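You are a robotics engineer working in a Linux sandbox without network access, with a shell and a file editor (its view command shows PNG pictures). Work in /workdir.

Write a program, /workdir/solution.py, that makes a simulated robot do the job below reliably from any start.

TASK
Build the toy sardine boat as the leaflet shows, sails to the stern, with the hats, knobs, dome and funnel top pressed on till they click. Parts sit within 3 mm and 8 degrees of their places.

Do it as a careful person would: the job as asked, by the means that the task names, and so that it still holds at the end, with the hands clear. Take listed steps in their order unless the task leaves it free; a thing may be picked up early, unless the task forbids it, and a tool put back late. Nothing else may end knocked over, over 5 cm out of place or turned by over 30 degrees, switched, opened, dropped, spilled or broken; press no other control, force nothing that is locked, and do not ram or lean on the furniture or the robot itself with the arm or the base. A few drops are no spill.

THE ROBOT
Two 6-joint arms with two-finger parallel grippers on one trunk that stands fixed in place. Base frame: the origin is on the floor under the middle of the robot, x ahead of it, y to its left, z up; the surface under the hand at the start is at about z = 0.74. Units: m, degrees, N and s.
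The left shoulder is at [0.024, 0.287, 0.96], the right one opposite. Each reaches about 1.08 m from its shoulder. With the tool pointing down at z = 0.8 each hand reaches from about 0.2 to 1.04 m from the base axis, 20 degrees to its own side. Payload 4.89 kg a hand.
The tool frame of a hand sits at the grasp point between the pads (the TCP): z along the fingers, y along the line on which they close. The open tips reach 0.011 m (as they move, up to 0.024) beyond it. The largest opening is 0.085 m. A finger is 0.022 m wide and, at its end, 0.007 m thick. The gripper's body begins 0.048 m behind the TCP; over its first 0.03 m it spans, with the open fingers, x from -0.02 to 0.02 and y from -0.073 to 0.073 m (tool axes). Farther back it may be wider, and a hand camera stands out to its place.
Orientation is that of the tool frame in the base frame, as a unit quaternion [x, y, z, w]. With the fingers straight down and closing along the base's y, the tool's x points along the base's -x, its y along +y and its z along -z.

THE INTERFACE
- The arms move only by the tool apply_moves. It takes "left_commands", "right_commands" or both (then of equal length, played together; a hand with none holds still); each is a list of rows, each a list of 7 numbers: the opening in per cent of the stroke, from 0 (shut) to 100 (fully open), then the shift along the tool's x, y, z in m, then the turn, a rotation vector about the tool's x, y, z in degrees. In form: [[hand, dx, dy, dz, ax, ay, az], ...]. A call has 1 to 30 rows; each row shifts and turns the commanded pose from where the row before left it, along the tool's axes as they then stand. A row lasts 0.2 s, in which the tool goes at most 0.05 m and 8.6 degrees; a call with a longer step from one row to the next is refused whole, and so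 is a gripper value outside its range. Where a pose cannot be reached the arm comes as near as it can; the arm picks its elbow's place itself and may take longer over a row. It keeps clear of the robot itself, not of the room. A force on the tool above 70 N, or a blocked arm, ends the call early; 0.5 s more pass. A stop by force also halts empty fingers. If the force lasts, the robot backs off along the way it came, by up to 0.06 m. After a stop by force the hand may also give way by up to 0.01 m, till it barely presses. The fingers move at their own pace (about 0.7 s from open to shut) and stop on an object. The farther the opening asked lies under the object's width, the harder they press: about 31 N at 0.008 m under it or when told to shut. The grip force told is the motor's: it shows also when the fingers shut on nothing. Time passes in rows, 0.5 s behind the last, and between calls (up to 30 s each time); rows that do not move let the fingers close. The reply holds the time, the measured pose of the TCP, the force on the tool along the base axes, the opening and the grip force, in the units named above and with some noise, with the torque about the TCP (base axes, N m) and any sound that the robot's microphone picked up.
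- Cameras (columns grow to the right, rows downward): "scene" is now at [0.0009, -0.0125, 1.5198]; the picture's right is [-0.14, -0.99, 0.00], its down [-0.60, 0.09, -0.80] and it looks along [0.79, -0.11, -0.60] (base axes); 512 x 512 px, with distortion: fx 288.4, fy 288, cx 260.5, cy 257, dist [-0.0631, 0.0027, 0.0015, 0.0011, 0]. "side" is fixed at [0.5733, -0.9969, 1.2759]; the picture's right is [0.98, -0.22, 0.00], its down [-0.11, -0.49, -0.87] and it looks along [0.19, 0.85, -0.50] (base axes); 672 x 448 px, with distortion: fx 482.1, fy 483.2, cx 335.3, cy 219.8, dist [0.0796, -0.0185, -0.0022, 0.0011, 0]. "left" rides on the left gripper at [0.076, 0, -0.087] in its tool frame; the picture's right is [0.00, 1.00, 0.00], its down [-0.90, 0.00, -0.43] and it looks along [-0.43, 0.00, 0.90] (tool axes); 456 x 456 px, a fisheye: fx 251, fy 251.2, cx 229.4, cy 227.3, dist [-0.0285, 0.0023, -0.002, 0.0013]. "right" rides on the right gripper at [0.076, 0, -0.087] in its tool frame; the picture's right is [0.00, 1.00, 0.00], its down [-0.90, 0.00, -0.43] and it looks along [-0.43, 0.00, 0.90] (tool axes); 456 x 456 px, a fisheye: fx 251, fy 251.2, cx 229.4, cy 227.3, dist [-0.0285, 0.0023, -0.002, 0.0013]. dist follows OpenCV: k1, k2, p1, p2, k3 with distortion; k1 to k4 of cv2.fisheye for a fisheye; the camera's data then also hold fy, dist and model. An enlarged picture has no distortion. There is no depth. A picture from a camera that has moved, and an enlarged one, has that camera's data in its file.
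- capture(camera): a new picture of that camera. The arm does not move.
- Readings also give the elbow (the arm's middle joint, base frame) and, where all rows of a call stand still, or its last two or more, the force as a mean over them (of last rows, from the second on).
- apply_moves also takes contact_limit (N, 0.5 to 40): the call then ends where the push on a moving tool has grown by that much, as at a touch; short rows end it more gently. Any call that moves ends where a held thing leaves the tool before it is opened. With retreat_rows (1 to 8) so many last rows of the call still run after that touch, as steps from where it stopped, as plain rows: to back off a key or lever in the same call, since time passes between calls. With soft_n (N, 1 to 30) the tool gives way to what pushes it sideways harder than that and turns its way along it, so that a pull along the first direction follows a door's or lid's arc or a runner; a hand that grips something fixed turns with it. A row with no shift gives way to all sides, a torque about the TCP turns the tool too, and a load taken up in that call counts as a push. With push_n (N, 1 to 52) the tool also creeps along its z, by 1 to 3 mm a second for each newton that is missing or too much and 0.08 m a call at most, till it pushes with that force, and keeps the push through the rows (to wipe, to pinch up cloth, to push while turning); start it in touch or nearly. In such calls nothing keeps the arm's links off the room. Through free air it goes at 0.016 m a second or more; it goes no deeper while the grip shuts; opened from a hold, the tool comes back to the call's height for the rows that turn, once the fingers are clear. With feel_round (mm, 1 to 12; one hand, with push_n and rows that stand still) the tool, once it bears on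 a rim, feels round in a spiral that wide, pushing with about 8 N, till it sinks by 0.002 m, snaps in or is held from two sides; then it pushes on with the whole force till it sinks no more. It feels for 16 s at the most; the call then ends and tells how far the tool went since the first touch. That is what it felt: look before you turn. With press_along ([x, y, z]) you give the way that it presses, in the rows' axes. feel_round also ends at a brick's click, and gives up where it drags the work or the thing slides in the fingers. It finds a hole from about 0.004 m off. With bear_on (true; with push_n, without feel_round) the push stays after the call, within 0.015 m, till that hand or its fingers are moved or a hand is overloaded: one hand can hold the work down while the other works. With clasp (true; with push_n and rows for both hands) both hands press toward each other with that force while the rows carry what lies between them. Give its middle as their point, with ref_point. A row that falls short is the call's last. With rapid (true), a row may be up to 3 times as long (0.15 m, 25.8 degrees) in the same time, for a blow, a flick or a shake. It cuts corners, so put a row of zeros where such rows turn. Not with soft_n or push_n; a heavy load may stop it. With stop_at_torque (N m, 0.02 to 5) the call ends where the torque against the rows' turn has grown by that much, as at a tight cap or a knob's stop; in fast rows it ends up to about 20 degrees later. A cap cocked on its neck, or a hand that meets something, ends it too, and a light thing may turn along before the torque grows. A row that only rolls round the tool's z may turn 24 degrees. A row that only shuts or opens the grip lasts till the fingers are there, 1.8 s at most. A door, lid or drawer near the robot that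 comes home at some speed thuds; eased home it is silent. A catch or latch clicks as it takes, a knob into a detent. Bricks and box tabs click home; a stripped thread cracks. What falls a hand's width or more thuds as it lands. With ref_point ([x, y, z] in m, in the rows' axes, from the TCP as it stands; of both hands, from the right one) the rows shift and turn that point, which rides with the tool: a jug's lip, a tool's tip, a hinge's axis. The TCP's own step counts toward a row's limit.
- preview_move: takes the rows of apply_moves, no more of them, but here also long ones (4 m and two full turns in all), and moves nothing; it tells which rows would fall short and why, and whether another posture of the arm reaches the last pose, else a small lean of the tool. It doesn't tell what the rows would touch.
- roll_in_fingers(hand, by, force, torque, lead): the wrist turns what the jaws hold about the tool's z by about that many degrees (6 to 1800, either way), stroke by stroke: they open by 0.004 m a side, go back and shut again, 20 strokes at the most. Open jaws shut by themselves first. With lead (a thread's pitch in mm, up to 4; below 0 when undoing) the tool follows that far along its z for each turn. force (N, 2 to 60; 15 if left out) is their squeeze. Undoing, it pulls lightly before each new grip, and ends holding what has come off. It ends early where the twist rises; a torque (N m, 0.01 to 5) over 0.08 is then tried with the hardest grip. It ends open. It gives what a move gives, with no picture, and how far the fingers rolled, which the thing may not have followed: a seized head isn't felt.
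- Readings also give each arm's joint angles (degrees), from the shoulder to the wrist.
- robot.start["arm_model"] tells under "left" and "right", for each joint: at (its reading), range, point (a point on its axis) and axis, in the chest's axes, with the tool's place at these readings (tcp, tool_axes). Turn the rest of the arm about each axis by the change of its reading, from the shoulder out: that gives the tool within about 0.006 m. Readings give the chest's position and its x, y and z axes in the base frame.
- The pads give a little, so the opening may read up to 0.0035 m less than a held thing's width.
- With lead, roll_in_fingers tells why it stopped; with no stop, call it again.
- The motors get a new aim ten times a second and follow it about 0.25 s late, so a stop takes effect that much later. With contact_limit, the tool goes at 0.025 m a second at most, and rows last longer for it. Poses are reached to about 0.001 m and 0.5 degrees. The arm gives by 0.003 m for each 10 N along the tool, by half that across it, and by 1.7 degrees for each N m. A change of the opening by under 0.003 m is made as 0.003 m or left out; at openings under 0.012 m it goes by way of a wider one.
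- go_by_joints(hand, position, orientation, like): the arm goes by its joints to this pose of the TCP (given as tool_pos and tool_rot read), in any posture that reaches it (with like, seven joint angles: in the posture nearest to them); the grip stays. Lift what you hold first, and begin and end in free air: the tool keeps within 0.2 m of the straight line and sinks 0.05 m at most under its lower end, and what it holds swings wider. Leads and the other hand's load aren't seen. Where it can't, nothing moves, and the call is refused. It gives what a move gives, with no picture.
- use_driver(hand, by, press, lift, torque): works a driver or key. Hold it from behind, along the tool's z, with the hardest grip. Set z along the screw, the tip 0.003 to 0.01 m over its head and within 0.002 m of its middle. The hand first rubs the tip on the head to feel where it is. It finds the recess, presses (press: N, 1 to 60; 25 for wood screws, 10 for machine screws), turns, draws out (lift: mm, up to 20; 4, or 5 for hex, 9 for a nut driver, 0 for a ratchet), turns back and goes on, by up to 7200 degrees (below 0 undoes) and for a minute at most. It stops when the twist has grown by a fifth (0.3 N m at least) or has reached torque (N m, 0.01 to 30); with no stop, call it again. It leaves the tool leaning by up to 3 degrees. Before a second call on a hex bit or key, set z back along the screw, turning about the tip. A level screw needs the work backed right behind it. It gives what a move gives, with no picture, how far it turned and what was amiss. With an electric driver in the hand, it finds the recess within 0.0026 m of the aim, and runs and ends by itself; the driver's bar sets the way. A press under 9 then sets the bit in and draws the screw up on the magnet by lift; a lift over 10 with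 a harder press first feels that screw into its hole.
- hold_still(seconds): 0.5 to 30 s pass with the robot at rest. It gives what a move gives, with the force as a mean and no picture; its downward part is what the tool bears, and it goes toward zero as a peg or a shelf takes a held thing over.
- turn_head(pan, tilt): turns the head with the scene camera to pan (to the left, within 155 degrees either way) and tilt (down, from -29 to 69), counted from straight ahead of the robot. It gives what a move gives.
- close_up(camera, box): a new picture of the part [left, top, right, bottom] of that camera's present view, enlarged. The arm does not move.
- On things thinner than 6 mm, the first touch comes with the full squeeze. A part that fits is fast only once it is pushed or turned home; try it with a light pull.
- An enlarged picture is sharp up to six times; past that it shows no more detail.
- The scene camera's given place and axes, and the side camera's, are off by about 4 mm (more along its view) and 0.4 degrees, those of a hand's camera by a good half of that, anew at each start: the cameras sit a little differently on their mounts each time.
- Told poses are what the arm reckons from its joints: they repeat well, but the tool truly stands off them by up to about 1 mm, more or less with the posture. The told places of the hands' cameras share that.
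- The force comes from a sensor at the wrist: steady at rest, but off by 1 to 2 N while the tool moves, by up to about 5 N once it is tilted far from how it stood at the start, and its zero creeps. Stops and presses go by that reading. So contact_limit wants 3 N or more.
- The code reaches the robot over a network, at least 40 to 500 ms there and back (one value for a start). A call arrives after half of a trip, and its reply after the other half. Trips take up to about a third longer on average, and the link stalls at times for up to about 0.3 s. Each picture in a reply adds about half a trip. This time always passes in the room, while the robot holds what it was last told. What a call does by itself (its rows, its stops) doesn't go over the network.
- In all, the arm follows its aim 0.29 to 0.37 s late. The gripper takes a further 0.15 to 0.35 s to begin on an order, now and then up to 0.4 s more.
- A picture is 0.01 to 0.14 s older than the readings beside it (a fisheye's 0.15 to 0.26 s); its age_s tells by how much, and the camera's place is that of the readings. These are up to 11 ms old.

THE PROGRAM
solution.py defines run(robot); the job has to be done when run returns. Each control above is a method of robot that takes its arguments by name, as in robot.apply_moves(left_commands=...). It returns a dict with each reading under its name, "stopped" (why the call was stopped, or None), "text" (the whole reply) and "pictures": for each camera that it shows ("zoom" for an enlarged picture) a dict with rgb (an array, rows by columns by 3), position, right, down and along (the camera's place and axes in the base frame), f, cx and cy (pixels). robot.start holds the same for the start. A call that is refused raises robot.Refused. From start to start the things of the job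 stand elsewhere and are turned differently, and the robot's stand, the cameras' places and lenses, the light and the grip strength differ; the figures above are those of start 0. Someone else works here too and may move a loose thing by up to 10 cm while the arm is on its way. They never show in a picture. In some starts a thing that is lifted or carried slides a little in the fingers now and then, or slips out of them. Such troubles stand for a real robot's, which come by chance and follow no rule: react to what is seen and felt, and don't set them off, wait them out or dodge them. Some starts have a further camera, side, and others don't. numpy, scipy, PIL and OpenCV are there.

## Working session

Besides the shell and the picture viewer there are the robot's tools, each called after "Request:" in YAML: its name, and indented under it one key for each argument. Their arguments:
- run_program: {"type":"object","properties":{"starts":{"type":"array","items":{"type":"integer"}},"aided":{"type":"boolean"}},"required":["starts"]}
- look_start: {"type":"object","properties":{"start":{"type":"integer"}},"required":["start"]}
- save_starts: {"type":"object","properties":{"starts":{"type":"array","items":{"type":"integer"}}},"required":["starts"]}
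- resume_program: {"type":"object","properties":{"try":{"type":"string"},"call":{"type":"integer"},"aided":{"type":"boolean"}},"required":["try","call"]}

Start 0 reads:
clock: 0.0
left_tool_pos: [0.5772, 0.1411, 1.065]
left_tool_rot: [0.0, 1.0, 0.0, 0.0]
left_ft_force: [0.0, 0.0, 0.0]
left_moment: [0.0, 0.0, 0.0]
left_opening: 0.0851
left_finger_force: 0.0
left_joint angles: [15.1, 11.7, 0.0, 88.5, 100.2, 90.0, 15.1]
left_elbow: [0.1411, 0.391, 1.3758]
right_tool_pos: [0.6064, -0.3793, 1.0693]
right_tool_rot: [0.001, 1.0, -0.001, 0.0]
right_ft_force: [0.0, 0.0, 0.0]
right_moment: [0.0, 0.0, 0.0]
right_opening: 0.0851
right_finger_force: 0.0
right_joint angles: [-9.8, 6.2, 0.0, 94.3, 100.5, 90.1, -9.8]
right_elbow: [0.1059, -0.4211, 1.3819]
chest position: [0.0001, 0.0, 0.9598]
chest axes: [[1.0, -0.0004, 0.0], [0.0004, 1.0, 0.0], [0.0, 0.0, 1.0]]
head pan, tilt: [-8.2, 37.1]
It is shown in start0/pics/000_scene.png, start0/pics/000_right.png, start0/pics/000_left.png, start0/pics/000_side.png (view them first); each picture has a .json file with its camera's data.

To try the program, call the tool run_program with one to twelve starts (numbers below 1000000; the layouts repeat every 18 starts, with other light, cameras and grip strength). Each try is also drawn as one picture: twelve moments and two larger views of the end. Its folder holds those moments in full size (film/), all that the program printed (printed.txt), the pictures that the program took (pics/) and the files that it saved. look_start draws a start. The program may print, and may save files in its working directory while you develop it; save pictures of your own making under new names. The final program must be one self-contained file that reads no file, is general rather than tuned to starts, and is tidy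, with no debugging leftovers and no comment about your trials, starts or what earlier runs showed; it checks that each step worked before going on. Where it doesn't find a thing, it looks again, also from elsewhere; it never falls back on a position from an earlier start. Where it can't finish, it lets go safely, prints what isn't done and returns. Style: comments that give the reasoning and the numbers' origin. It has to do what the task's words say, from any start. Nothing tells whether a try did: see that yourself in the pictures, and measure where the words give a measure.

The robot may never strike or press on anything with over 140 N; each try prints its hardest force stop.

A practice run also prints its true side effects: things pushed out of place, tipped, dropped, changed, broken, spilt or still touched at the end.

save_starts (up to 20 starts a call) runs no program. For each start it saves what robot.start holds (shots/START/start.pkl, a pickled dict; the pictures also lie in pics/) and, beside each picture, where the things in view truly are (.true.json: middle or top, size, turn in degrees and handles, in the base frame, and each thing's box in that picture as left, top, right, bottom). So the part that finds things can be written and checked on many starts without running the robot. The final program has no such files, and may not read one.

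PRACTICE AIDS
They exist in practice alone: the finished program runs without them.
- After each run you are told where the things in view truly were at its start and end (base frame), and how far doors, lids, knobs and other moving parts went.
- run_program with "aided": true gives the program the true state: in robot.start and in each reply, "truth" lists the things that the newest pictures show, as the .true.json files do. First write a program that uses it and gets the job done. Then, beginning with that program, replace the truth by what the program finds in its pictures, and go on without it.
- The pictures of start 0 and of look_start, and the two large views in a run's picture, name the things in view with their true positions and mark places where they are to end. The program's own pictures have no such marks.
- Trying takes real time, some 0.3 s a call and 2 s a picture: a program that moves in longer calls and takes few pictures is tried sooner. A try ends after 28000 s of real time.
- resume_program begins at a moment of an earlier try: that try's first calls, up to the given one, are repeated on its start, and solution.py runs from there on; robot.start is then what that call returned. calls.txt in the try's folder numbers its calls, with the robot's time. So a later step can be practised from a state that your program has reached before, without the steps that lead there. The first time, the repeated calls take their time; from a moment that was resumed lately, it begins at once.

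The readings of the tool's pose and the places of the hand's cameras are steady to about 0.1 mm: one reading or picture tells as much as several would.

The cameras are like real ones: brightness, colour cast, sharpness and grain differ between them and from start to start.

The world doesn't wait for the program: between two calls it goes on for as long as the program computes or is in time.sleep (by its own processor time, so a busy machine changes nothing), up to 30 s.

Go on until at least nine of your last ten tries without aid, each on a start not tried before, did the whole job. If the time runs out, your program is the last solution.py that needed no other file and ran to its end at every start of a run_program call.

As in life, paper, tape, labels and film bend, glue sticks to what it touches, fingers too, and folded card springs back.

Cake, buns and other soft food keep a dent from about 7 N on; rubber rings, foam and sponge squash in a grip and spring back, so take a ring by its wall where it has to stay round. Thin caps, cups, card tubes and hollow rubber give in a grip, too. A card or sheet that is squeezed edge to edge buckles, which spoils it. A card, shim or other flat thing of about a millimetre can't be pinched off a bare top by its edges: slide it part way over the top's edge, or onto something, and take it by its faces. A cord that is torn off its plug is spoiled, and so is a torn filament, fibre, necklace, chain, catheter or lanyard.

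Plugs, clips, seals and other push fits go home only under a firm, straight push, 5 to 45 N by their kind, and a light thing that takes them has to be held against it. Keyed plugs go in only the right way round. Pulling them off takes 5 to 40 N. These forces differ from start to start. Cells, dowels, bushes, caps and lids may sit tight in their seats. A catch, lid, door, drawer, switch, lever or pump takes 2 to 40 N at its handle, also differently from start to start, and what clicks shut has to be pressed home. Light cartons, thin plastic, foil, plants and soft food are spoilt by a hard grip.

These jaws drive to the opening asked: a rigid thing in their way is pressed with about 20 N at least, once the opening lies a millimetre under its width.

```bash
cd /workdir; ls -laR . | head -50; cat start0/pics/*.json; nproc; free -g; python3 -c "import cv2, numpy, scipy; print(cv2.__version__, numpy.__version__, scipy.__version__)"; python3 --version; pip list 2>/dev/null
```

```text
.:
total 16
drwxr-xr-x  4 agent agent 4096 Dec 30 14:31 .
drwxr-xr-x 22 root  root  4096 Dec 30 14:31 ..
drwxr-xr-x  2 agent agent 4096 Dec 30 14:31 pics
drwxr-xr-x  3 agent agent 4096 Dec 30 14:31 start0

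./pics:
total 8
drwxr-xr-x 2 agent agent 4096 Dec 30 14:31 .
drwxr-xr-x 4 agent agent 4096 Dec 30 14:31 ..

./start0:
total 12
drwxr-xr-x 3 agent agent 4096 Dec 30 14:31 .
drwxr-xr-x 4 agent agent 4096 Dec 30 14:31 ..
drwxr-xr-x 2 agent agent 4096 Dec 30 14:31 pics

./start0/pics:
total 1472
drwxr-xr-x 2 agent agent   4096 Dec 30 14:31 .
drwxr-xr-x 3 agent agent   4096 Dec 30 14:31 ..
-rw-r--r-- 1 agent agent    270 Jan  1  1970 000_left.json
-rw-r--r-- 1 agent agent 297734 Jan  1  1970 000_left.png
-rw-r--r-- 1 agent agent    268 Jan  1  1970 000_right.json
-rw-r--r-- 1 agent agent 334610 Jan  1  1970 000_right.png
-rw-r--r-- 1 agent agent    278 Jan  1  1970 000_scene.json
-rw-r--r-- 1 agent agent 391446 Jan  1  1970 000_scene.png
-rw-r--r-- 1 agent agent    277 Jan  1  1970 000_side.json
-rw-r--r-- 1 agent agent 452947 Jan  1  1970 000_side.png
{"position": [0.5014, 0.1418, 1.1519], "right": [-0.0001, 1.0, 0.0008], "down": [0.902, -0.0002, 0.4317], "along": [0.4317, 0.0008, -0.902], "f": 251.0, "cx": 229.4, "cy": 227.3, "fy": 251.2, "dist": [-0.0285, 0.0023, -0.002, 0.0013], "model": "fisheye", "age_s": 0.197}{"position": [0.5304, -0.3797, 1.1559], "right": [0.0003, 1.0, -0.0008], "down": [0.902, 0.0, 0.4317], "along": [0.4317, -0.0008, -0.902], "f": 251.0, "cx": 229.4, "cy": 227.3, "fy": 251.2, "dist": [-0.0285, 0.0023, -0.002, 0.0013], "model": "fisheye", "age_s": 0.185}{"position": [0.0009, -0.0125, 1.5198], "right": [-0.1427, -0.9898, 0.0], "down": [-0.5974, 0.0861, -0.7973], "along": [0.7892, -0.1138, -0.6036], "f": 288.4, "cx": 260.5, "cy": 257.0, "fy": 288.0, "dist": [-0.0631, 0.0027, 0.0015, 0.0011, 0], "model": "radial", "age_s": 0.038}{"position": [0.5733, -0.9969, 1.2759], "right": [0.9765, -0.2153, 0.0], "down": [-0.1075, -0.4878, -0.8663], "along": [0.1865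, 0.846, -0.4995], "f": 482.1, "cx": 335.3, "cy": 219.8, "fy": 483.2, "dist": [0.0796, -0.0185, -0.0022, 0.0011, 0], "model": "radial", "age_s": 0.086}2
               total        used        free      shared  buff/cache   available
Mem:               3           0           3           0           0           3
Swap:              0           0           0
4.12.0 2.3.5 1.16.1
Python 3.13.15
```

View /workdir/start0/pics/000_scene.png

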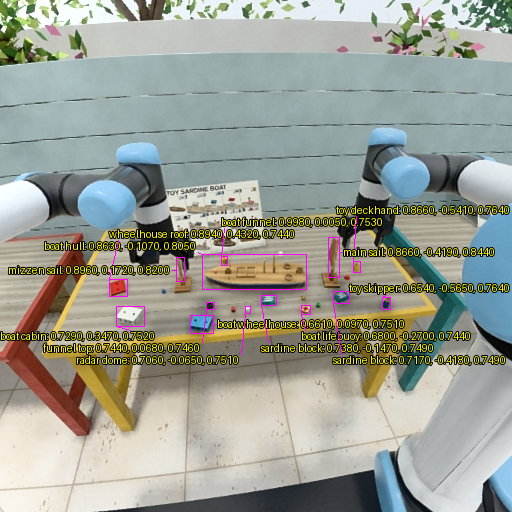

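View /workdir/start0/pics/000_right.png

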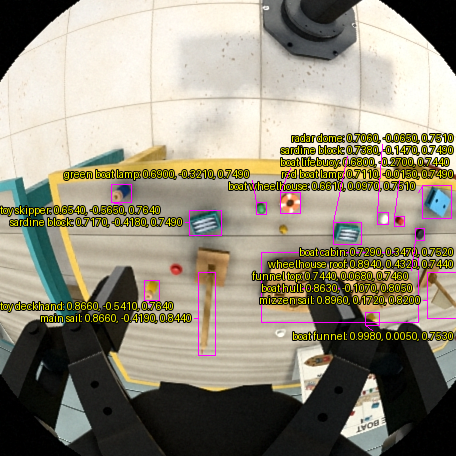

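View /workdir/start0/pics/000_left.png

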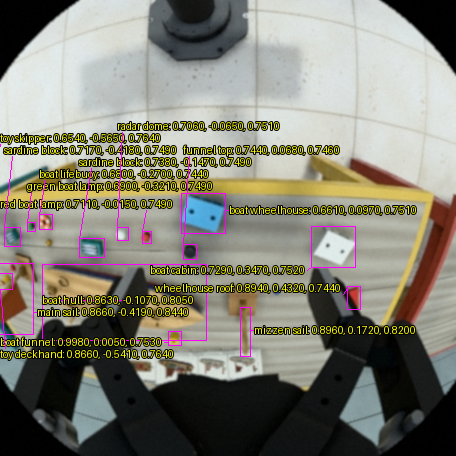

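View /workdir/start0/pics/000_side.png

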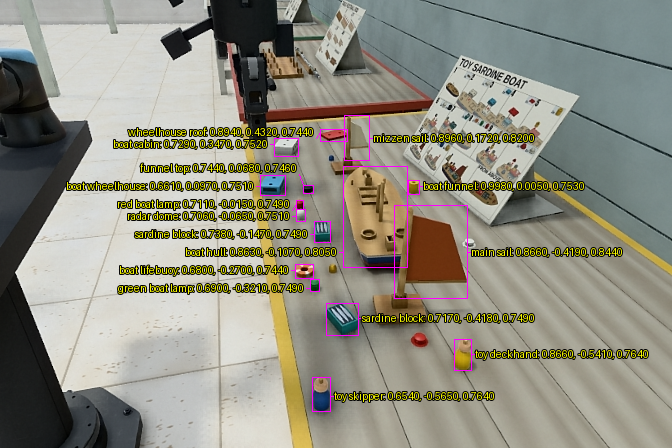

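Request:
save_starts:
  starts: [0,1,2,3,4,5,6,7,8,9,10,11,12,13,14,15,16,17]

```text
shots/0: start.pkl, pics/000_scene.true.json, pics/000_right.true.json, pics/000_left.true.json, pics/000_side.true.json
shots/1: start.pkl, pics/000_scene.true.json, pics/000_right.true.json, pics/000_left.true.json, pics/000_side.true.json
shots/2: start.pkl, pics/000_scene.true.json, pics/000_right.true.json, pics/000_left.true.json, pics/000_side.true.json
shots/3: start.pkl, pics/000_scene.true.json, pics/000_right.true.json, pics/000_left.true.json, pics/000_side.true.json
shots/4: start.pkl, pics/000_scene.true.json, pics/000_right.true.json, pics/000_left.true.json, pics/000_side.true.json
shots/5: start.pkl, pics/000_scene.true.json, pics/000_right.true.json, pics/000_left.true.json, pics/000_side.true.json
shots/6: start.pkl, pics/000_scene.true.json, pics/000_right.true.json, pics/000_left.true.json, pics/000_side.true.json
shots/7: start.pkl, pics/000_scene.true.json, pics/000_right.true.json, pics/000_left.true.json, pics/000_side.true.json
shots/8: start.pkl, pics/000_scene.true.json, pics/000_right.true.json, pics/000_left.true.json, pics/000_side.true.json
shots/9: start.pkl, pics/000_scene.true.json, pics/000_right.true.json, pics/000_left.true.json, pics/000_side.true.json
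shots/10: start.pkl, pics/000_scene.true.json, pics/000_right.true.json, pics/000_left.true.json, pics/000_side.true.json
shots/11: start.pkl, pics/000_scene.true.json, pics/000_right.true.json, pics/000_left.true.json, pics/000_side.true.json
shots/12: start.pkl, pics/000_scene.true.json, pics/000_right.true.json, pics/000_left.true.json, pics/000_side.true.json
shots/13: start.pkl, pics/000_scene.true.json, pics/000_right.true.json, pics/000_left.true.json, pics/000_side.true.json
shots/14: start.pkl, pics/000_scene.true.json, pics/000_right.true.json, pics/000_left.true.json, pics/000_side.true.json
shots/15: start.pkl, pics/000_scene.true.json, pics/000_right.true.json, pics/000_left.true.json, pics/000_side.true.json
shots/16: start.pkl, pics/000_scene.true.json, pics/000_right.true.json, pics/000_left.true.json, pics/000_side.true.json
shots/17: start.pkl, pics/000_scene.true.json, pics/000_right.true.json, pics/000_left.true.json, pics/000_side.true.json
```

```bash
cd /workdir; cat > solution.py <<'EOF'
def run(robot):
    s = robot.start
    print({k: v for k, v in s.items() if k != 'pictures'})
    r = robot.close_up(camera='scene', box=[160, 170, 270, 260])
    print(r['text'])
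    print({k: v for k, v in r['pictures']['zoom'].items() if k != 'rgb'}, r['pictures']['zoom']['rgb'].shape)
    r = robot.close_up(camera='side', box=[400, 50, 610, 230])
    r = robot.close_up(camera='side', box=[430, 60, 540, 150])
    r = robot.close_up(camera='side', box=[500, 70, 610, 160])
    r = robot.close_up(camera='side', box=[400, 110, 510, 210])
    r = robot.close_up(camera='side', box=[460, 130, 570, 230])
    r = robot.close_up(camera='side', box=[320, 160, 430, 270])
    r = robot.close_up(camera='scene', box=[200, 220, 310, 320])
EOF
```

```text
(no output)
```

Request:
run_program:
  starts: [0]
  aided: true

```text
start 0: the program ran to its end; ended at 2 s after 8 calls; force stops 0; side effects: none; picture: runs/002_start0/film.png
truly, at the start (base frame, m): boat hull middle [0.863, -0.107, 0.805], turned 82.0 degrees; boat cabin middle [0.729, 0.347, 0.752], turned -113.0 degrees; boat wheelhouse middle [0.661, 0.097, 0.751], turned 71.0 degrees; wheelhouse roof middle [0.894, 0.432, 0.744], turned 19.0 degrees; boat funnel middle [0.998, 0.005, 0.753], turned 25.0 degrees; red boat lamp middle [0.711, -0.015, 0.749], turned -17.0 degrees; green boat lamp middle [0.69, -0.321, 0.749], turned 142.0 degrees; boat lifebuoy middle [0.68, -0.27, 0.744], turned -89.0 degrees; sardine block middle [0.738, -0.147, 0.749], turned -7.0 degrees; sardine block middle [0.717, -0.418, 0.749], turned 18.0 degrees; toy skipper middle [0.654, -0.565, 0.764], turned 73.0 degrees; toy deckhand middle [0.866, -0.541, 0.764], turned 128.0 degrees; main sail middle [0.866, -0.419, 0.844], turned 171.0 degrees; mizzen sail middle [0.896, 0.172, 0.82], turned 180.0 degrees; funnel top middle [0.744, 0.068, 0.746], turned 173.0 degrees; radar dome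 middle [0.706, -0.065, 0.751], turned -72.0 degrees
truly, at the end (base frame, m): boat hull middle [0.863, -0.107, 0.805], turned 82.0 degrees; boat cabin middle [0.729, 0.347, 0.752], turned -113.0 degrees; boat wheelhouse middle [0.661, 0.097, 0.751], turned 71.0 degrees; wheelhouse roof middle [0.894, 0.432, 0.744], turned 19.0 degrees; boat funnel middle [0.998, 0.005, 0.753], turned 25.0 degrees; red boat lamp middle [0.711, -0.015, 0.749], turned -17.0 degrees; green boat lamp middle [0.69, -0.321, 0.749], turned 142.0 degrees; boat lifebuoy middle [0.68, -0.27, 0.744], turned -89.0 degrees; sardine block middle [0.738, -0.147, 0.749], turned -7.0 degrees; sardine block middle [0.717, -0.418, 0.749], turned 18.0 degrees; toy skipper middle [0.654, -0.565, 0.764], turned 73.0 degrees; toy deckhand middle [0.866, -0.541, 0.764], turned 128.0 degrees; main sail middle [0.866, -0.419, 0.844], turned 171.0 degrees; mizzen sail middle [0.896, 0.172, 0.82], turned 180.0 degrees; funnel top middle [0.744, 0.068, 0.746], turned 173.0 degrees; radar dome middle [0.706, -0.065, 0.751], turned -72.0 degrees
oot_top_z': [0.74, 0.788]}, {'name': 'toy deckhand', 'centre': [0.866, -0.541, 0.764], 'size': [0.021, 0.021, 0.048], 'yaw': 128.0, 'tilt': 0, 'foot_top_z': [0.74, 0.788]}, {'name': 'main sail', 'centre': [0.866, -0.419, 0.844], 'size': [0.113, 0.012, 0.187], 'yaw': 171.0, 'tilt': 2, 'foot_top_z': [0.749, 0.939]}, {'name': 'mizzen sail', 'centre': [0.896, 0.172, 0.82], 'size': [0.063, 0.012, 0.137], 'yaw': 180.0, 'tilt': 1, 'foot_top_z': [0.751, 0.889]}, {'name': 'funnel top', 'centre': [0.744, 0.068, 0.746], 'size': [0.024, 0.024, 0.012], 'yaw': 173.0, 'tilt': 0, 'foot_top_z': [0.74, 0.751]}, {'name': 'radar dome', 'centre': [0.706, -0.065, 0.751], 'size': [0.019, 0.019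, 0.022], 'yaw': -72.0, 'tilt': 0, 'foot_top_z': [0.74, 0.761]}], 'arm_model': {'left': {'at': [15.11, 11.67, 0.0, 88.5, 100.18, 89.98, 15.09], 'range': [[-170.0, 170.0], [-95.0, 112.0], [0.0, 0.0], [2.0, 164.0], [-66.0, 273.0], [-170.0, 170.0], [-175.0, 175.0]], 'point': [[0.06, 0.42, 0.0], [0.024, 0.2868, 0.0], [0.024, 0.2868, 0.0], [0.1412, 0.3908, 0.4162], [0.5137, 0.2902, 0.347], [0.4806, 0.1676, 0.347], [0.5771, 0.1415, 0.247]], 'axis': [[0.0, 0.0, -1.0], [0.2608, 0.9654, 0.0], [0.0, 0.0, 0.0], [0.2608, 0.9654, 0.0], [-0.2608, -0.9654, 0.0], [0.9654, -0.2608, 0.0003], [-0.0002, 0.0004, 1.0]], 'slides': [False, False, False, False, False, False, False], 'tcp': [0.5771, 0.1414, 0.105], 'tool_axes': [[-1.0, 0.0004, -0.0002], [0.0004, 1.0, -0.0004], [0.0002, -0.0004, -1.0]]}, 'right': {'at': [-9.8, 6.23, 0.0, 94.25, 100.51, 90.12, -9.76], 'range': [[-170.0, 170.0], [-95.0, 112.0], [0.0, 0.0], [2.0, 164.0], [-66.0, 273.0], [-170.0, 170.0], [-175.0, 175.0]], 'point': [[0.06, -0.42, 0.0], [0.0835, -0.284, 0.0], [0.0835, -0.284, 0.0], [0.1066, -0.421, 0.4225], [0.4865, -0.4866, 0.3512], [0.5081, -0.3614, 0.3512], [0.6066, -0.3787, 0.2512]], 'axis': [[0.0, 0.0, 1.0], [0.1702, 0.9854, 0.0], [0.0, 0.0, 0.0], [0.1702, 0.9854, 0.0], [-0.1702, -0.9854, 0.0], [-0.9854, 0.1702, -0.0006], [0.0002, -0.0021, -1.0]], 'slides': [False, False, False, False, False, False, False], 'tcp': [0.6067, -0.3789, 0.1092], 'tool_axes': [[-1.0, 0.0006, -0.0002], [0.0006, 1.0, -0.0021], [0.0002, -0.0021, -1.0]]}}}
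4.59 times; it has an f, cx and cy of its own
{'position': array([ 9.0000e-04, -1.2500e-02,  1.5198e+00]), 'right': array([-0.1423, -0.9898,  0.    ]), 'down': array([-0.5974,  0.0859, -0.7973]), 'along': array([ 0.7892, -0.1135, -0.6036]), 'f': 1323.1, 'cx': 468.4, 'cy': 452.2, 'age_s': 0.035} (512, 512, 3)
```

```bash
cd /workdir; ls -R runs | head -60; cat runs/002_start0/calls.txt; head -c 3000 runs/002_start0/printed.txt; echo; cat shots/0/pics/000_scene.true.json
```

```text
runs:
002_start0

runs/002_start0:
calls.txt
film
film.png
pics
printed.txt
solution.py

runs/002_start0/film:
00_0s.png
01_0s.png
02_0s.png
03_0s.png
04_0s.png
05_0s.png
06_2s.png
07_2s.png
08_2s.png
09_2s.png
10_2s.png
11_2s.png

runs/002_start0/pics:
000_left.json
000_left.png
000_right.json
000_right.png
000_scene.json
000_scene.png
000_side.json
000_side.png
001_zoom.json
001_zoom.png
002_zoom.json
002_zoom.png
003_zoom.json
003_zoom.png
004_zoom.json
004_zoom.png
005_zoom.json
005_zoom.png
006_zoom.json
006_zoom.png
007_zoom.json
007_zoom.png
008_zoom.json
008_zoom.png
1 0.1 s close_up
2 0.4 s close_up
3 0.7 s close_up
4 1.0 s close_up
5 1.3 s close_up
6 1.6 s close_up
7 1.9 s close_up
8 2.2 s close_up
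{'stopped': None, 'text': 'clock: 0.0\nleft_tool_pos: [0.5772, 0.1411, 1.065]\nleft_tool_rot: [0.0, 1.0, 0.0, 0.0]\nleft_ft_force: [0.0, 0.0, 0.0]\nleft_moment: [0.0, 0.0, 0.0]\nleft_opening: 0.0851\nleft_finger_force: 0.0\nleft_joint angles: [15.1, 11.7, 0.0, 88.5, 100.2, 90.0, 15.1]\nleft_elbow: [0.1411, 0.391, 1.3758]\nright_tool_pos: [0.6064, -0.3793, 1.0693]\nright_tool_rot: [0.001, 1.0, -0.001, 0.0]\nright_ft_force: [0.0, 0.0, 0.0]\nright_moment: [0.0, 0.0, 0.0]\nright_opening: 0.0851\nright_finger_force: 0.0\nright_joint angles: [-9.8, 6.2, 0.0, 94.3, 100.5, 90.1, -9.8]\nright_elbow: [0.1059, -0.4211, 1.3819]\nchest position: [0.0001, 0.0, 0.9598]\nchest axes: [[1.0, -0.0004, 0.0], [0.0004, 1.0, 0.0], [0.0, 0.0, 1.0]]\nhead pan, tilt: [-8.2, 37.1]', 'clock': 0.0, 'left_tool_pos': [0.5772, 0.1411, 1.065], 'left_tool_rot': [0.0, 1.0, 0.0, 0.0], 'left_ft_force': [0.0, 0.0, 0.0], 'left_moment': [0.0, 0.0, 0.0], 'left_opening': 0.0851, 'left_finger_force': 0.0, 'left_joint angles': [15.1, 11.7, 0.0, 88.5, 100.2, 90.0, 15.1], 'left_elbow': [0.1411, 0.391, 1.3758], 'right_tool_pos': [0.6064, -0.3793, 1.0693], 'right_tool_rot': [0.001, 1.0, -0.001, 0.0], 'right_ft_force': [0.0, 0.0, 0.0], 'right_moment': [0.0, 0.0, 0.0], 'right_opening': 0.0851, 'right_finger_force': 0.0, 'right_joint angles': [-9.8, 6.2, 0.0, 94.3, 100.5, 90.1, -9.8], 'right_elbow': [0.1059, -0.4211, 1.3819], 'chest position': [0.0001, 0.0, 0.9598], 'chest axes': [[1.0, -0.0004, 0.0], [0.0004, 1.0, 0.0], [0.0, 0.0, 1.0]], 'head pan, tilt': [-8.2, 37.1], 'truth': [{'name': 'boat hull', 'centre': [0.863, -0.107, 0.805], 'size': [0.4, 0.124, 0.13], 'yaw': 82.0, 'tilt': 0, 'foot_top_z': [0.74, 0.87]}, {'name': 'boat cabin', 'centre': [0.729, 0.347, 0.752], 'size': [0.072, 0.054, 0.024], 'yaw': -113.0, 'tilt':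 0, 'foot_top_z': [0.74, 0.764]}, {'name': 'boat wheelhouse', 'centre': [0.661, 0.097, 0.751], 'size': [0.064, 0.048, 0.022], 'yaw': 71.0, 'tilt': 0, 'foot_top_z': [0.74, 0.762]}, {'name': 'wheelhouse roof', 'centre': [0.894, 0.432, 0.744], 'size': [0.076, 0.056, 0.008], 'yaw': 19.0, 'tilt': 0, 'foot_top_z': [0.74, 0.748]}, {'name': 'boat funnel', 'centre': [0.998, 0.005, 0.753], 'size': [0.022, 0.022, 0.026], 'yaw': 25.0, 'tilt': 0, 'foot_top_z': [0.74, 0.766]}, {'name': 'red boat lamp', 'centre': [0.711, -0.015, 0.749], 'size': [0.015, 0.015, 0.019], 'yaw': -17.0, 'tilt': 0, 'foot_top_z': [0.74, 0.759]}, {'name': 'green boat lamp', 'centre': [0.69, -0.321, 0.749], 'size': [0.015, 0.015, 0.019], 'yaw': 142.0, 'tilt': 0, 'foot_top_z': [0.74, 0.759]}, {'name': 'boat lifebuoy', 'centre': [0.68, -0.27, 0.744], 'size': [0.033, 0.033, 0.009], 'yaw': -89.0, 'tilt': 0, 'foot_top_z': [0.74, 0.749]}, {'name': 'sardine block', 'centre': [0.738, -0.147, 0.749], 'size': [0.03, 0.05, 0.019], 'yaw': -7.0, 'tilt': 0, 'foot_top_z': [0.74, 0.759]}, {'name': 'sardine block', 'centre': [0.717, -0.418, 0.749], 'size': [0.03, 0.05, 0.019], 'yaw': 18.0, 'tilt': 0, 'foot_top_z': [0.74, 0.759]}, {'name'
{"time_s": 0.0, "things": [{"name": "boat hull", "centre": [0.863, -0.107, 0.805], "size": [0.4, 0.124, 0.13], "yaw": 82.0, "tilt": 0, "foot_top_z": [0.74, 0.87], "box": [202, 254, 306, 289]}, {"name": "boat cabin", "centre": [0.729, 0.347, 0.752], "size": [0.072, 0.054, 0.024], "yaw": -113.0, "tilt": 0, "foot_top_z": [0.74, 0.764], "box": [116, 306, 144, 326]}, {"name": "boat wheelhouse", "centre": [0.661, 0.097, 0.751], "size": [0.064, 0.048, 0.022], "yaw": 71.0, "tilt": 0, "foot_top_z": [0.74, 0.762], "box": [190, 315, 213, 333]}, {"name": "wheelhouse roof", "centre": [0.894, 0.432, 0.744], "size":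 [0.076, 0.056, 0.008], "yaw": 19.0, "tilt": 0, "foot_top_z": [0.74, 0.748], "box": [109, 279, 127, 296]}, {"name": "boat funnel", "centre": [0.998, 0.005, 0.753], "size": [0.022, 0.022, 0.026], "yaw": 25.0, "tilt": 0, "foot_top_z": [0.74, 0.766], "box": [221, 256, 227, 265]}, {"name": "red boat lamp", "centre": [0.711, -0.015, 0.749], "size": [0.015, 0.015, 0.019], "yaw": -17.0, "tilt": 0, "foot_top_z": [0.74, 0.759]}, {"name": "green boat lamp", "centre": [0.69, -0.321, 0.749], "size": [0.015, 0.015, 0.019], "yaw": 142.0, "tilt": 0, "foot_top_z": [0.74, 0.759]}, {"name": "boat lifebuoy", "centre": [0.68, -0.27, 0.744], "size": [0.033, 0.033, 0.009], "yaw": -89.0, "tilt": 0, "foot_top_z": [0.74, 0.749], "box": [301, 305, 310, 314]}, {"name": "sardine block", "centre": [0.738, -0.147, 0.749], "size": [0.03, 0.05, 0.019], "yaw": -7.0, "tilt": 0, "foot_top_z": [0.74, 0.759], "box": [261, 295, 276, 305]}, {"name": "sardine block", "centre": [0.717, -0.418, 0.749], "size": [0.03, 0.05, 0.019], "yaw": 18.0, "tilt": 0, "foot_top_z": [0.74, 0.759], "box": [333, 291, 349, 303]}, {"name": "toy skipper", "centre": [0.654, -0.565, 0.764], "size": [0.021, 0.021, 0.048], "yaw": 73.0, "tilt": 0, "foot_top_z": [0.74, 0.788], "box": [382, 297, 390, 309]}, {"name": "toy deckhand", "centre": [0.866, -0.541, 0.764], "size": [0.021, 0.021, 0.048], "yaw": 128.0, "tilt": 0, "foot_top_z": [0.74, 0.788], "box": [353, 261, 360, 272]}, {"name": "main sail", "centre": [0.866, -0.419, 0.844], "size": [0.113, 0.012, 0.187], "yaw": 171.0, "tilt": 2, "foot_top_z": [0.749, 0.939], "box": [328, 237, 339, 277]}, {"name": "mizzen sail", "centre": [0.896, 0.172, 0.82], "size": [0.063, 0.012, 0.137], "yaw": 180.0, "tilt": 1, "foot_top_z": [0.751, 0.889], "box": [176, 257, 184, 281]}, {"name": "funnel top",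 "centre": [0.744, 0.068, 0.746], "size": [0.024, 0.024, 0.012], "yaw": 173.0, "tilt": 0, "foot_top_z": [0.74, 0.751], "box": [206, 302, 214, 309]}, {"name": "radar dome", "centre": [0.706, -0.065, 0.751], "size": [0.019, 0.019, 0.022], "yaw": -72.0, "tilt": 0, "foot_top_z": [0.74, 0.761], "box": [245, 306, 250, 313]}]}
```

View /workdir/runs/002_start0/pics/001_zoom.png

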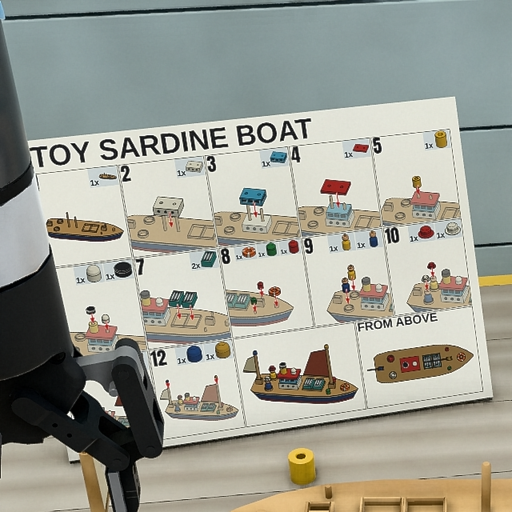

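View /workdir/runs/002_start0/pics/002_zoom.png

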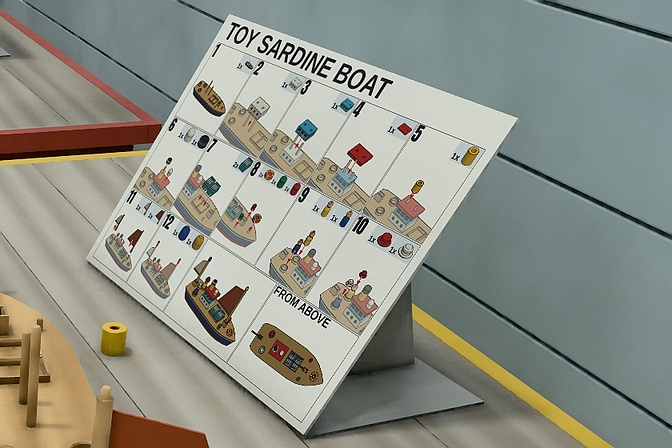

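View /workdir/runs/002_start0/pics/007_zoom.png

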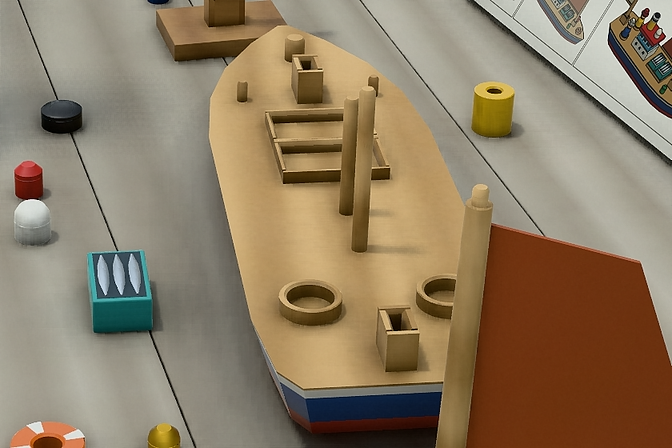

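View /workdir/runs/002_start0/film.png

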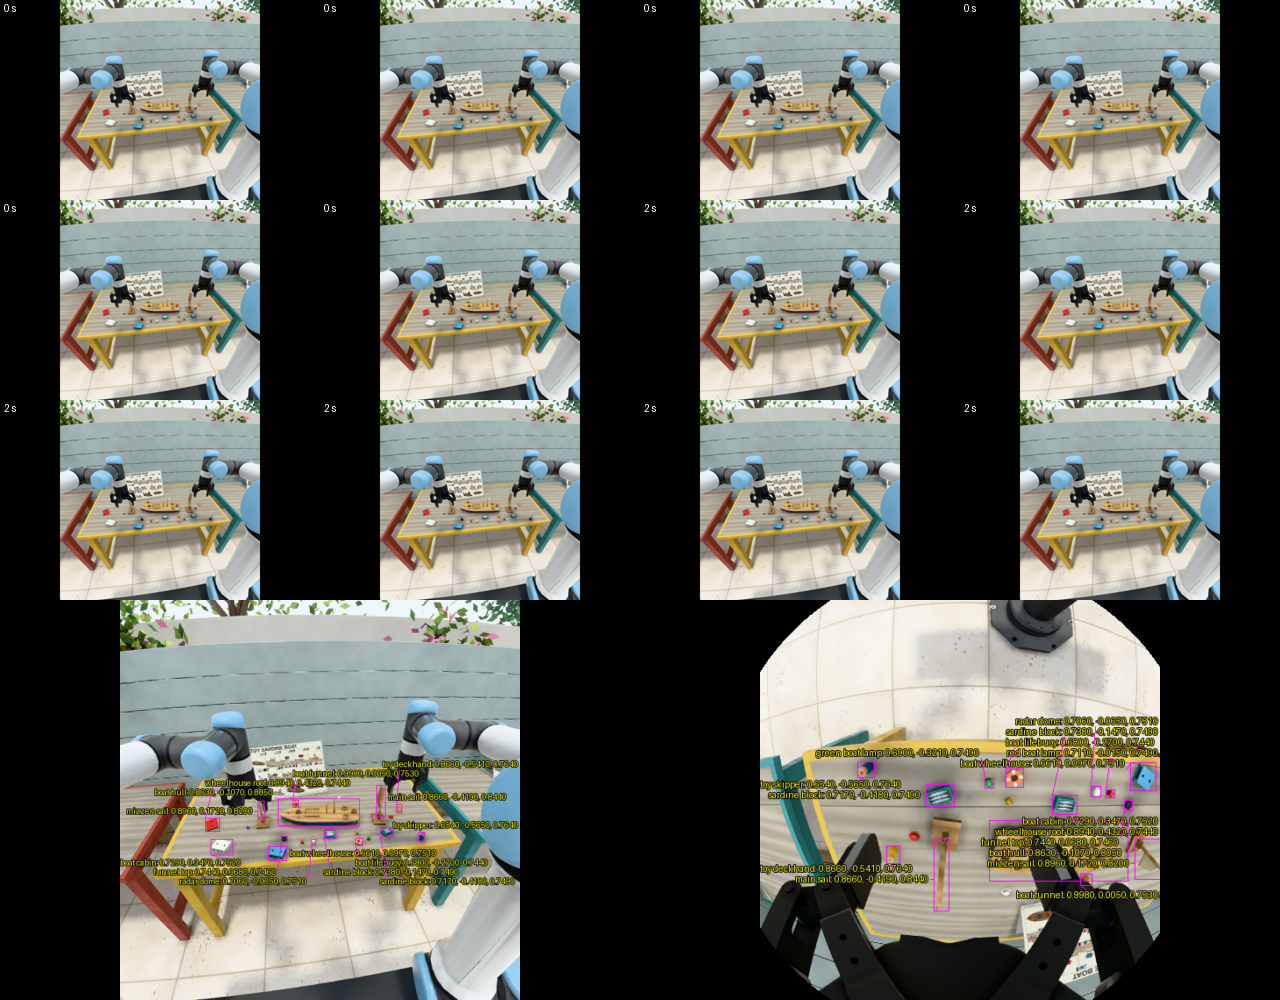

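```bash
cd /workdir; cat > summ.py <<'EOF'
import pickle, json, glob, numpy as np
from PIL import Image
ims=[]
for s in range(18):
    d=pickle.load(open(f'shots/{s}/start.pkl','rb'))
    print('=== start',s, d['left_tool_pos'], d['left_tool_rot'], d['right_tool_pos'], d['right_tool_rot'], d['chest position'], d['chest axes'][0], d['head pan, tilt'], list(d['pictures']), [ (k, v['rgb'].shape[:2], v['f']) for k,v in d['pictures'].items()])
    th={}
    for f in glob.glob(f'shots/{s}/pics/*.true.json'):
        for t in json.load(open(f))['things']:
            th[(t['name'],tuple(t['centre']))]=t
    for k,t in th.items():
        print('   ',t['name'],t['centre'],t['size'],t['yaw'],t['tilt'],t['foot_top_z'])
EOF
python3 summ.py > summ.txt; grep === summ.txt; grep -v === summ.txt | sed 's/\[.*//' | sort | uniq -c; grep hull summ.txt
```

```text
=== start 0 [0.5772, 0.1411, 1.065] [0.0, 1.0, 0.0, 0.0] [0.6064, -0.3793, 1.0693] [0.001, 1.0, -0.001, 0.0] [0.0001, 0.0, 0.9598] [1.0, -0.0004, 0.0] [-8.2, 37.1] ['scene', 'right', 'left', 'side'] [('scene', (512, 512), 288.4), ('right', (456, 456), 251.0), ('left', (456, 456), 251.0), ('side', (448, 672), 482.1)]
=== start 1 [0.5441, 0.1353, 1.0514] [0.0, 1.0, 0.0, 0.0] [0.5287, -0.2745, 1.1126] [0.0, 1.0, 0.0, 0.0] [0.0001, -0.0001, 0.9599] [1.0, -0.0004, 0.0] [-1.8, 50.2] ['scene', 'right', 'left', 'side'] [('scene', (512, 512), 253.3), ('right', (456, 456), 251.0), ('left', (456, 456), 251.0), ('side', (448, 672), 485.5)]
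=== start 2 [0.5162, 0.2926, 1.0873] [0.0, 1.0, 0.0, 0.0] [0.5331, -0.1705, 1.1019] [-0.001, 1.0, 0.0, 0.0] [-0.0001, 0.0001, 0.9601] [1.0, -0.0004, 0.0] [12.8, 34.7] ['scene', 'right', 'left', 'side'] [('scene', (512, 512), 290.0), ('right', (456, 456), 251.0), ('left', (456, 456), 251.0), ('side', (448, 672), 477.2)]
=== start 3 [0.5298, 0.1834, 1.0614] [0.001, 1.0, 0.0, 0.0] [0.6368, -0.3784, 1.0823] [0.0, 1.0, -0.001, 0.001] [-0.0, -0.0001, 0.96] [1.0, -0.0004, 0.0] [4.2, 52.0] ['scene', 'right', 'left', 'side'] [('scene', (512, 512), 247.2), ('right', (456, 456), 251.0), ('left', (456, 456), 251.0), ('side', (448, 672), 545.8)]
=== start 4 [0.6186, 0.3064, 1.1034] [0.0, 1.0, 0.0, 0.0] [0.5286, -0.1863, 1.03] [0.0, 1.0, 0.0, 0.0] [0.0, -0.0001, 0.9601] [1.0, -0.0004, 0.0] [0.7, 47.0] ['scene', 'right', 'left', 'side'] [('scene', (512, 512), 280.0), ('right', (456, 456), 251.0), ('left', (456, 456), 251.0), ('side', (448, 672), 512.3)]
=== start 5 [0.607, 0.2094, 1.0321] [0.0, 1.0, 0.0, -0.001] [0.5175, -0.2957, 1.0151] [-0.001, 1.0, 0.0, 0.0] [-0.0, 0.0, 0.9598] [1.0, 0.0, 0.0] [2.8, 52.1] ['scene', 'right', 'left', 'side'] [('scene', (512, 512), 250.9), ('right', (456, 456), 251.0), ('left', (456, 456), 251.0), ('side', (448, 672), 522.9)]
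=== start 6 [0.6777, 0.2549, 1.0346] [0.001, 1.0, 0.0, 0.0] [0.5701, -0.244, 1.0312] [0.002, 1.0, 0.001, 0.0] [0.0, -0.0001, 0.96] [1.0, -0.0004, 0.0] [4.1, 37.2] ['scene', 'right', 'left', 'side'] [('scene', (512, 512), 272.9), ('right', (456, 456), 251.0), ('left', (456, 456), 251.0), ('side', (448, 672), 468.8)]
=== start 7 [0.5729, 0.2737, 1.048] [0.001, 1.0, 0.0, 0.0] [0.628, -0.3572, 1.041] [0.0, 1.0, -0.002, 0.001] [-0.0001, -0.0, 0.96] [1.0, -0.0004, 0.0] [4.9, 33.2] ['scene', 'right', 'left', 'side'] [('scene', (512, 512), 279.7), ('right', (456, 456), 251.0), ('left', (456, 456), 251.0), ('side', (448, 672), 550.2)]
=== start 8 [0.7, 0.3146, 1.0074] [0.001, 1.0, -0.001, 0.0] [0.5237, -0.2, 1.0212] [0.001, 1.0, 0.0, 0.0] [0.0, -0.0001, 0.96] [1.0, -0.0004, 0.0] [4.1, 40.2] ['scene', 'right', 'left', 'side'] [('scene', (512, 512), 287.0), ('right', (456, 456), 251.0), ('left', (456, 456), 251.0), ('side', (448, 672), 566.1)]
=== start 9 [0.5322, 0.1762, 1.0229] [0.0, 1.0, 0.0, 0.0] [0.5022, -0.2479, 1.1076] [0.001, 1.0, 0.0, 0.0] [0.0, -0.0001, 0.96] [1.0, -0.0004, 0.0] [4.7, 35.5] ['scene', 'right', 'left', 'side'] [('scene', (512, 512), 270.1), ('right', (456, 456), 251.0), ('left', (456, 456), 251.0), ('side', (448, 672), 501.7)]
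=== start 10 [0.576, 0.2154, 1.0473] [0.0, 1.0, 0.0, 0.0] [0.6666, -0.2518, 1.0745] [0.0, 1.0, 0.0, 0.0] [-0.0002, -0.0001, 0.9601] [1.0, -0.0004, 0.0] [1.5, 39.7] ['scene', 'right', 'left', 'side'] [('scene', (512, 512), 296.6), ('right', (456, 456), 251.0), ('left', (456, 456), 251.0), ('side', (448, 672), 535.3)]
=== start 11 [0.5127, 0.2267, 1.0475] [0.001, 1.0, 0.001, 0.001] [0.5847, -0.2191, 1.1037] [0.001, 1.0, 0.0, 0.0] [-0.0002, -0.0, 0.96] [1.0, -0.0004, 0.0] [3.1, 42.3] ['scene', 'right', 'left', 'side'] [('scene', (512, 512), 253.4), ('right', (456, 456), 251.0), ('left', (456, 456), 251.0), ('side', (448, 672), 456.3)]
=== start 12 [0.6227, 0.1561, 1.0653] [0.001, 1.0, 0.001, 0.001] [0.511, -0.2306, 1.1073] [0.001, 1.0, 0.0, 0.0] [0.0001, 0.0, 0.9599] [1.0, -0.0004, 0.0] [-2.9, 41.8] ['scene', 'right', 'left', 'side'] [('scene', (512, 512), 280.2), ('right', (456, 456), 251.0), ('left', (456, 456), 251.0), ('side', (448, 672), 470.6)]
=== start 13 [0.5618, 0.215, 1.0639] [0.0, 1.0, 0.0, 0.0] [0.6871, -0.3396, 1.0373] [0.0, 1.0, 0.0, 0.0] [-0.0002, 0.0001, 0.9599] [1.0, -0.0004, 0.0] [7.4, 33.6] ['scene', 'right', 'left', 'side'] [('scene', (512, 512), 291.1), ('right', (456, 456), 251.0), ('left', (456, 456), 251.0), ('side', (448, 672), 540.6)]
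=== start 14 [0.5877, 0.1545, 1.0352] [0.0, 1.0, 0.0, 0.0] [0.6049, -0.2716, 1.1079] [0.0, 1.0, 0.0, 0.0] [0.0001, 0.0, 0.9599] [1.0, -0.0004, 0.0] [0.0, 51.3] ['scene', 'right', 'left', 'side'] [('scene', (512, 512), 277.6), ('right', (456, 456), 251.0), ('left', (456, 456), 251.0), ('side', (448, 672), 453.8)]
=== start 15 [0.5285, 0.1878, 1.0743] [0.001, 1.0, 0.0, 0.0] [0.5175, -0.2159, 1.0069] [0.0, 1.0, 0.0, 0.0] [0.0, 0.0002, 0.9599] [1.0, -0.0004, 0.0] [2.2, 34.0] ['scene', 'right', 'left', 'side'] [('scene', (512, 512), 285.3), ('right', (456, 456), 251.0), ('left', (456, 456), 251.0), ('side', (448, 672), 534.7)]
=== start 16 [0.5618, 0.2325, 1.0809] [0.001, 1.0, 0.0, 0.0] [0.5019, -0.2496, 1.0997] [0.001, 1.0, 0.001, 0.0] [0.0001, 0.0001, 0.96] [1.0, -0.0004, 0.0] [0.6, 37.5] ['scene', 'right', 'left', 'side'] [('scene', (512, 512), 292.4), ('right', (456, 456), 251.0), ('left', (456, 456), 251.0), ('side', (448, 672), 572.4)]
=== start 17 [0.5745, 0.2888, 1.0818] [0.0, 1.0, 0.0, 0.0] [0.5081, -0.2361, 1.0069] [0.0, 1.0, 0.0, 0.0] [0.0, 0.0, 0.96] [1.0, 0.0, 0.0] [12.4, 33.9] ['scene', 'right', 'left', 'side'] [('scene', (512, 512), 246.6), ('right', (456, 456), 251.0), ('left', (456, 456), 251.0), ('side', (448, 672), 509.2)]
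     18     boat cabin 
     18     boat funnel 
     18     boat hull 
     18     boat lifebuoy 
     18     boat wheelhouse 
     18     funnel top 
     18     green boat lamp 
     18     main sail 
     18     mizzen sail 
     18     radar dome 
     18     red boat lamp 
     36     sardine block 
     18     toy deckhand 
     18     toy skipper 
     18     wheelhouse roof 
    boat hull [0.863, -0.107, 0.805] [0.4, 0.124, 0.13] 82.0 0 [0.74, 0.87]
    boat hull [0.925, -0.091, 0.805] [0.4, 0.124, 0.13] -83.0 0 [0.74, 0.87]
    boat hull [0.905, 0.232, 0.805] [0.4, 0.124, 0.13] 92.0 0 [0.74, 0.87]
    boat hull [0.888, 0.025, 0.805] [0.4, 0.124, 0.13] -89.0 0 [0.74, 0.87]
    boat hull [0.872, -0.046, 0.805] [0.4, 0.124, 0.13] -92.0 0 [0.74, 0.87]
    boat hull [0.93, 0.043, 0.805] [0.4, 0.124, 0.13] -94.0 0 [0.74, 0.87]
    boat hull [0.893, 0.074, 0.805] [0.4, 0.124, 0.13] -91.0 0 [0.74, 0.87]
    boat hull [0.947, 0.143, 0.805] [0.4, 0.124, 0.13] 93.0 0 [0.74, 0.87]
    boat hull [0.902, 0.122, 0.805] [0.4, 0.124, 0.13] -94.0 0 [0.74, 0.87]
    boat hull [0.914, 0.073, 0.805] [0.4, 0.124, 0.13] -73.0 0 [0.74, 0.87]
    boat hull [0.942, -0.003, 0.805] [0.4, 0.124, 0.13] -90.0 0 [0.74, 0.87]
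    boat hull [0.918, 0.137, 0.805] [0.4, 0.124, 0.13] 78.0 0 [0.74, 0.87]
    boat hull [0.979, -0.015, 0.805] [0.4, 0.124, 0.13] -93.0 0 [0.74, 0.87]
    boat hull [0.875, 0.076, 0.805] [0.4, 0.124, 0.13] -88.0 0 [0.74, 0.87]
    boat hull [0.875, -0.05, 0.805] [0.4, 0.124, 0.13] -84.0 0 [0.74, 0.87]
    boat hull [0.896, 0.026, 0.805] [0.4, 0.124, 0.13] -81.0 0 [0.74, 0.87]
    boat hull [0.883, 0.048, 0.805] [0.4, 0.124, 0.13] -91.0 0 [0.74, 0.87]
    boat hull [0.852, 0.052, 0.805] [0.4, 0.124, 0.13] 83.0 0 [0.74, 0.87]
```

```bash
cd /workdir; mkdir -p v; python3 -c "
import pickle, numpy as np
from PIL import Image
W=Image.new('RGB',(512*3,400*3))
for half in range(2):
  for i in range(9):
    s=half*9+i
    d=pickle.load(open(f'shots/{s}/start.pkl','rb'))
    im=Image.fromarray(d['pictures']['scene']['rgb'])
    w,h=im.size
    W.paste(im.crop((0,h//2-170,w,h//2+230)),((i%3)*512,(i//3)*400))
  W.save(f'v/scenes{half}.png')
"
```

```text
(no output)
```

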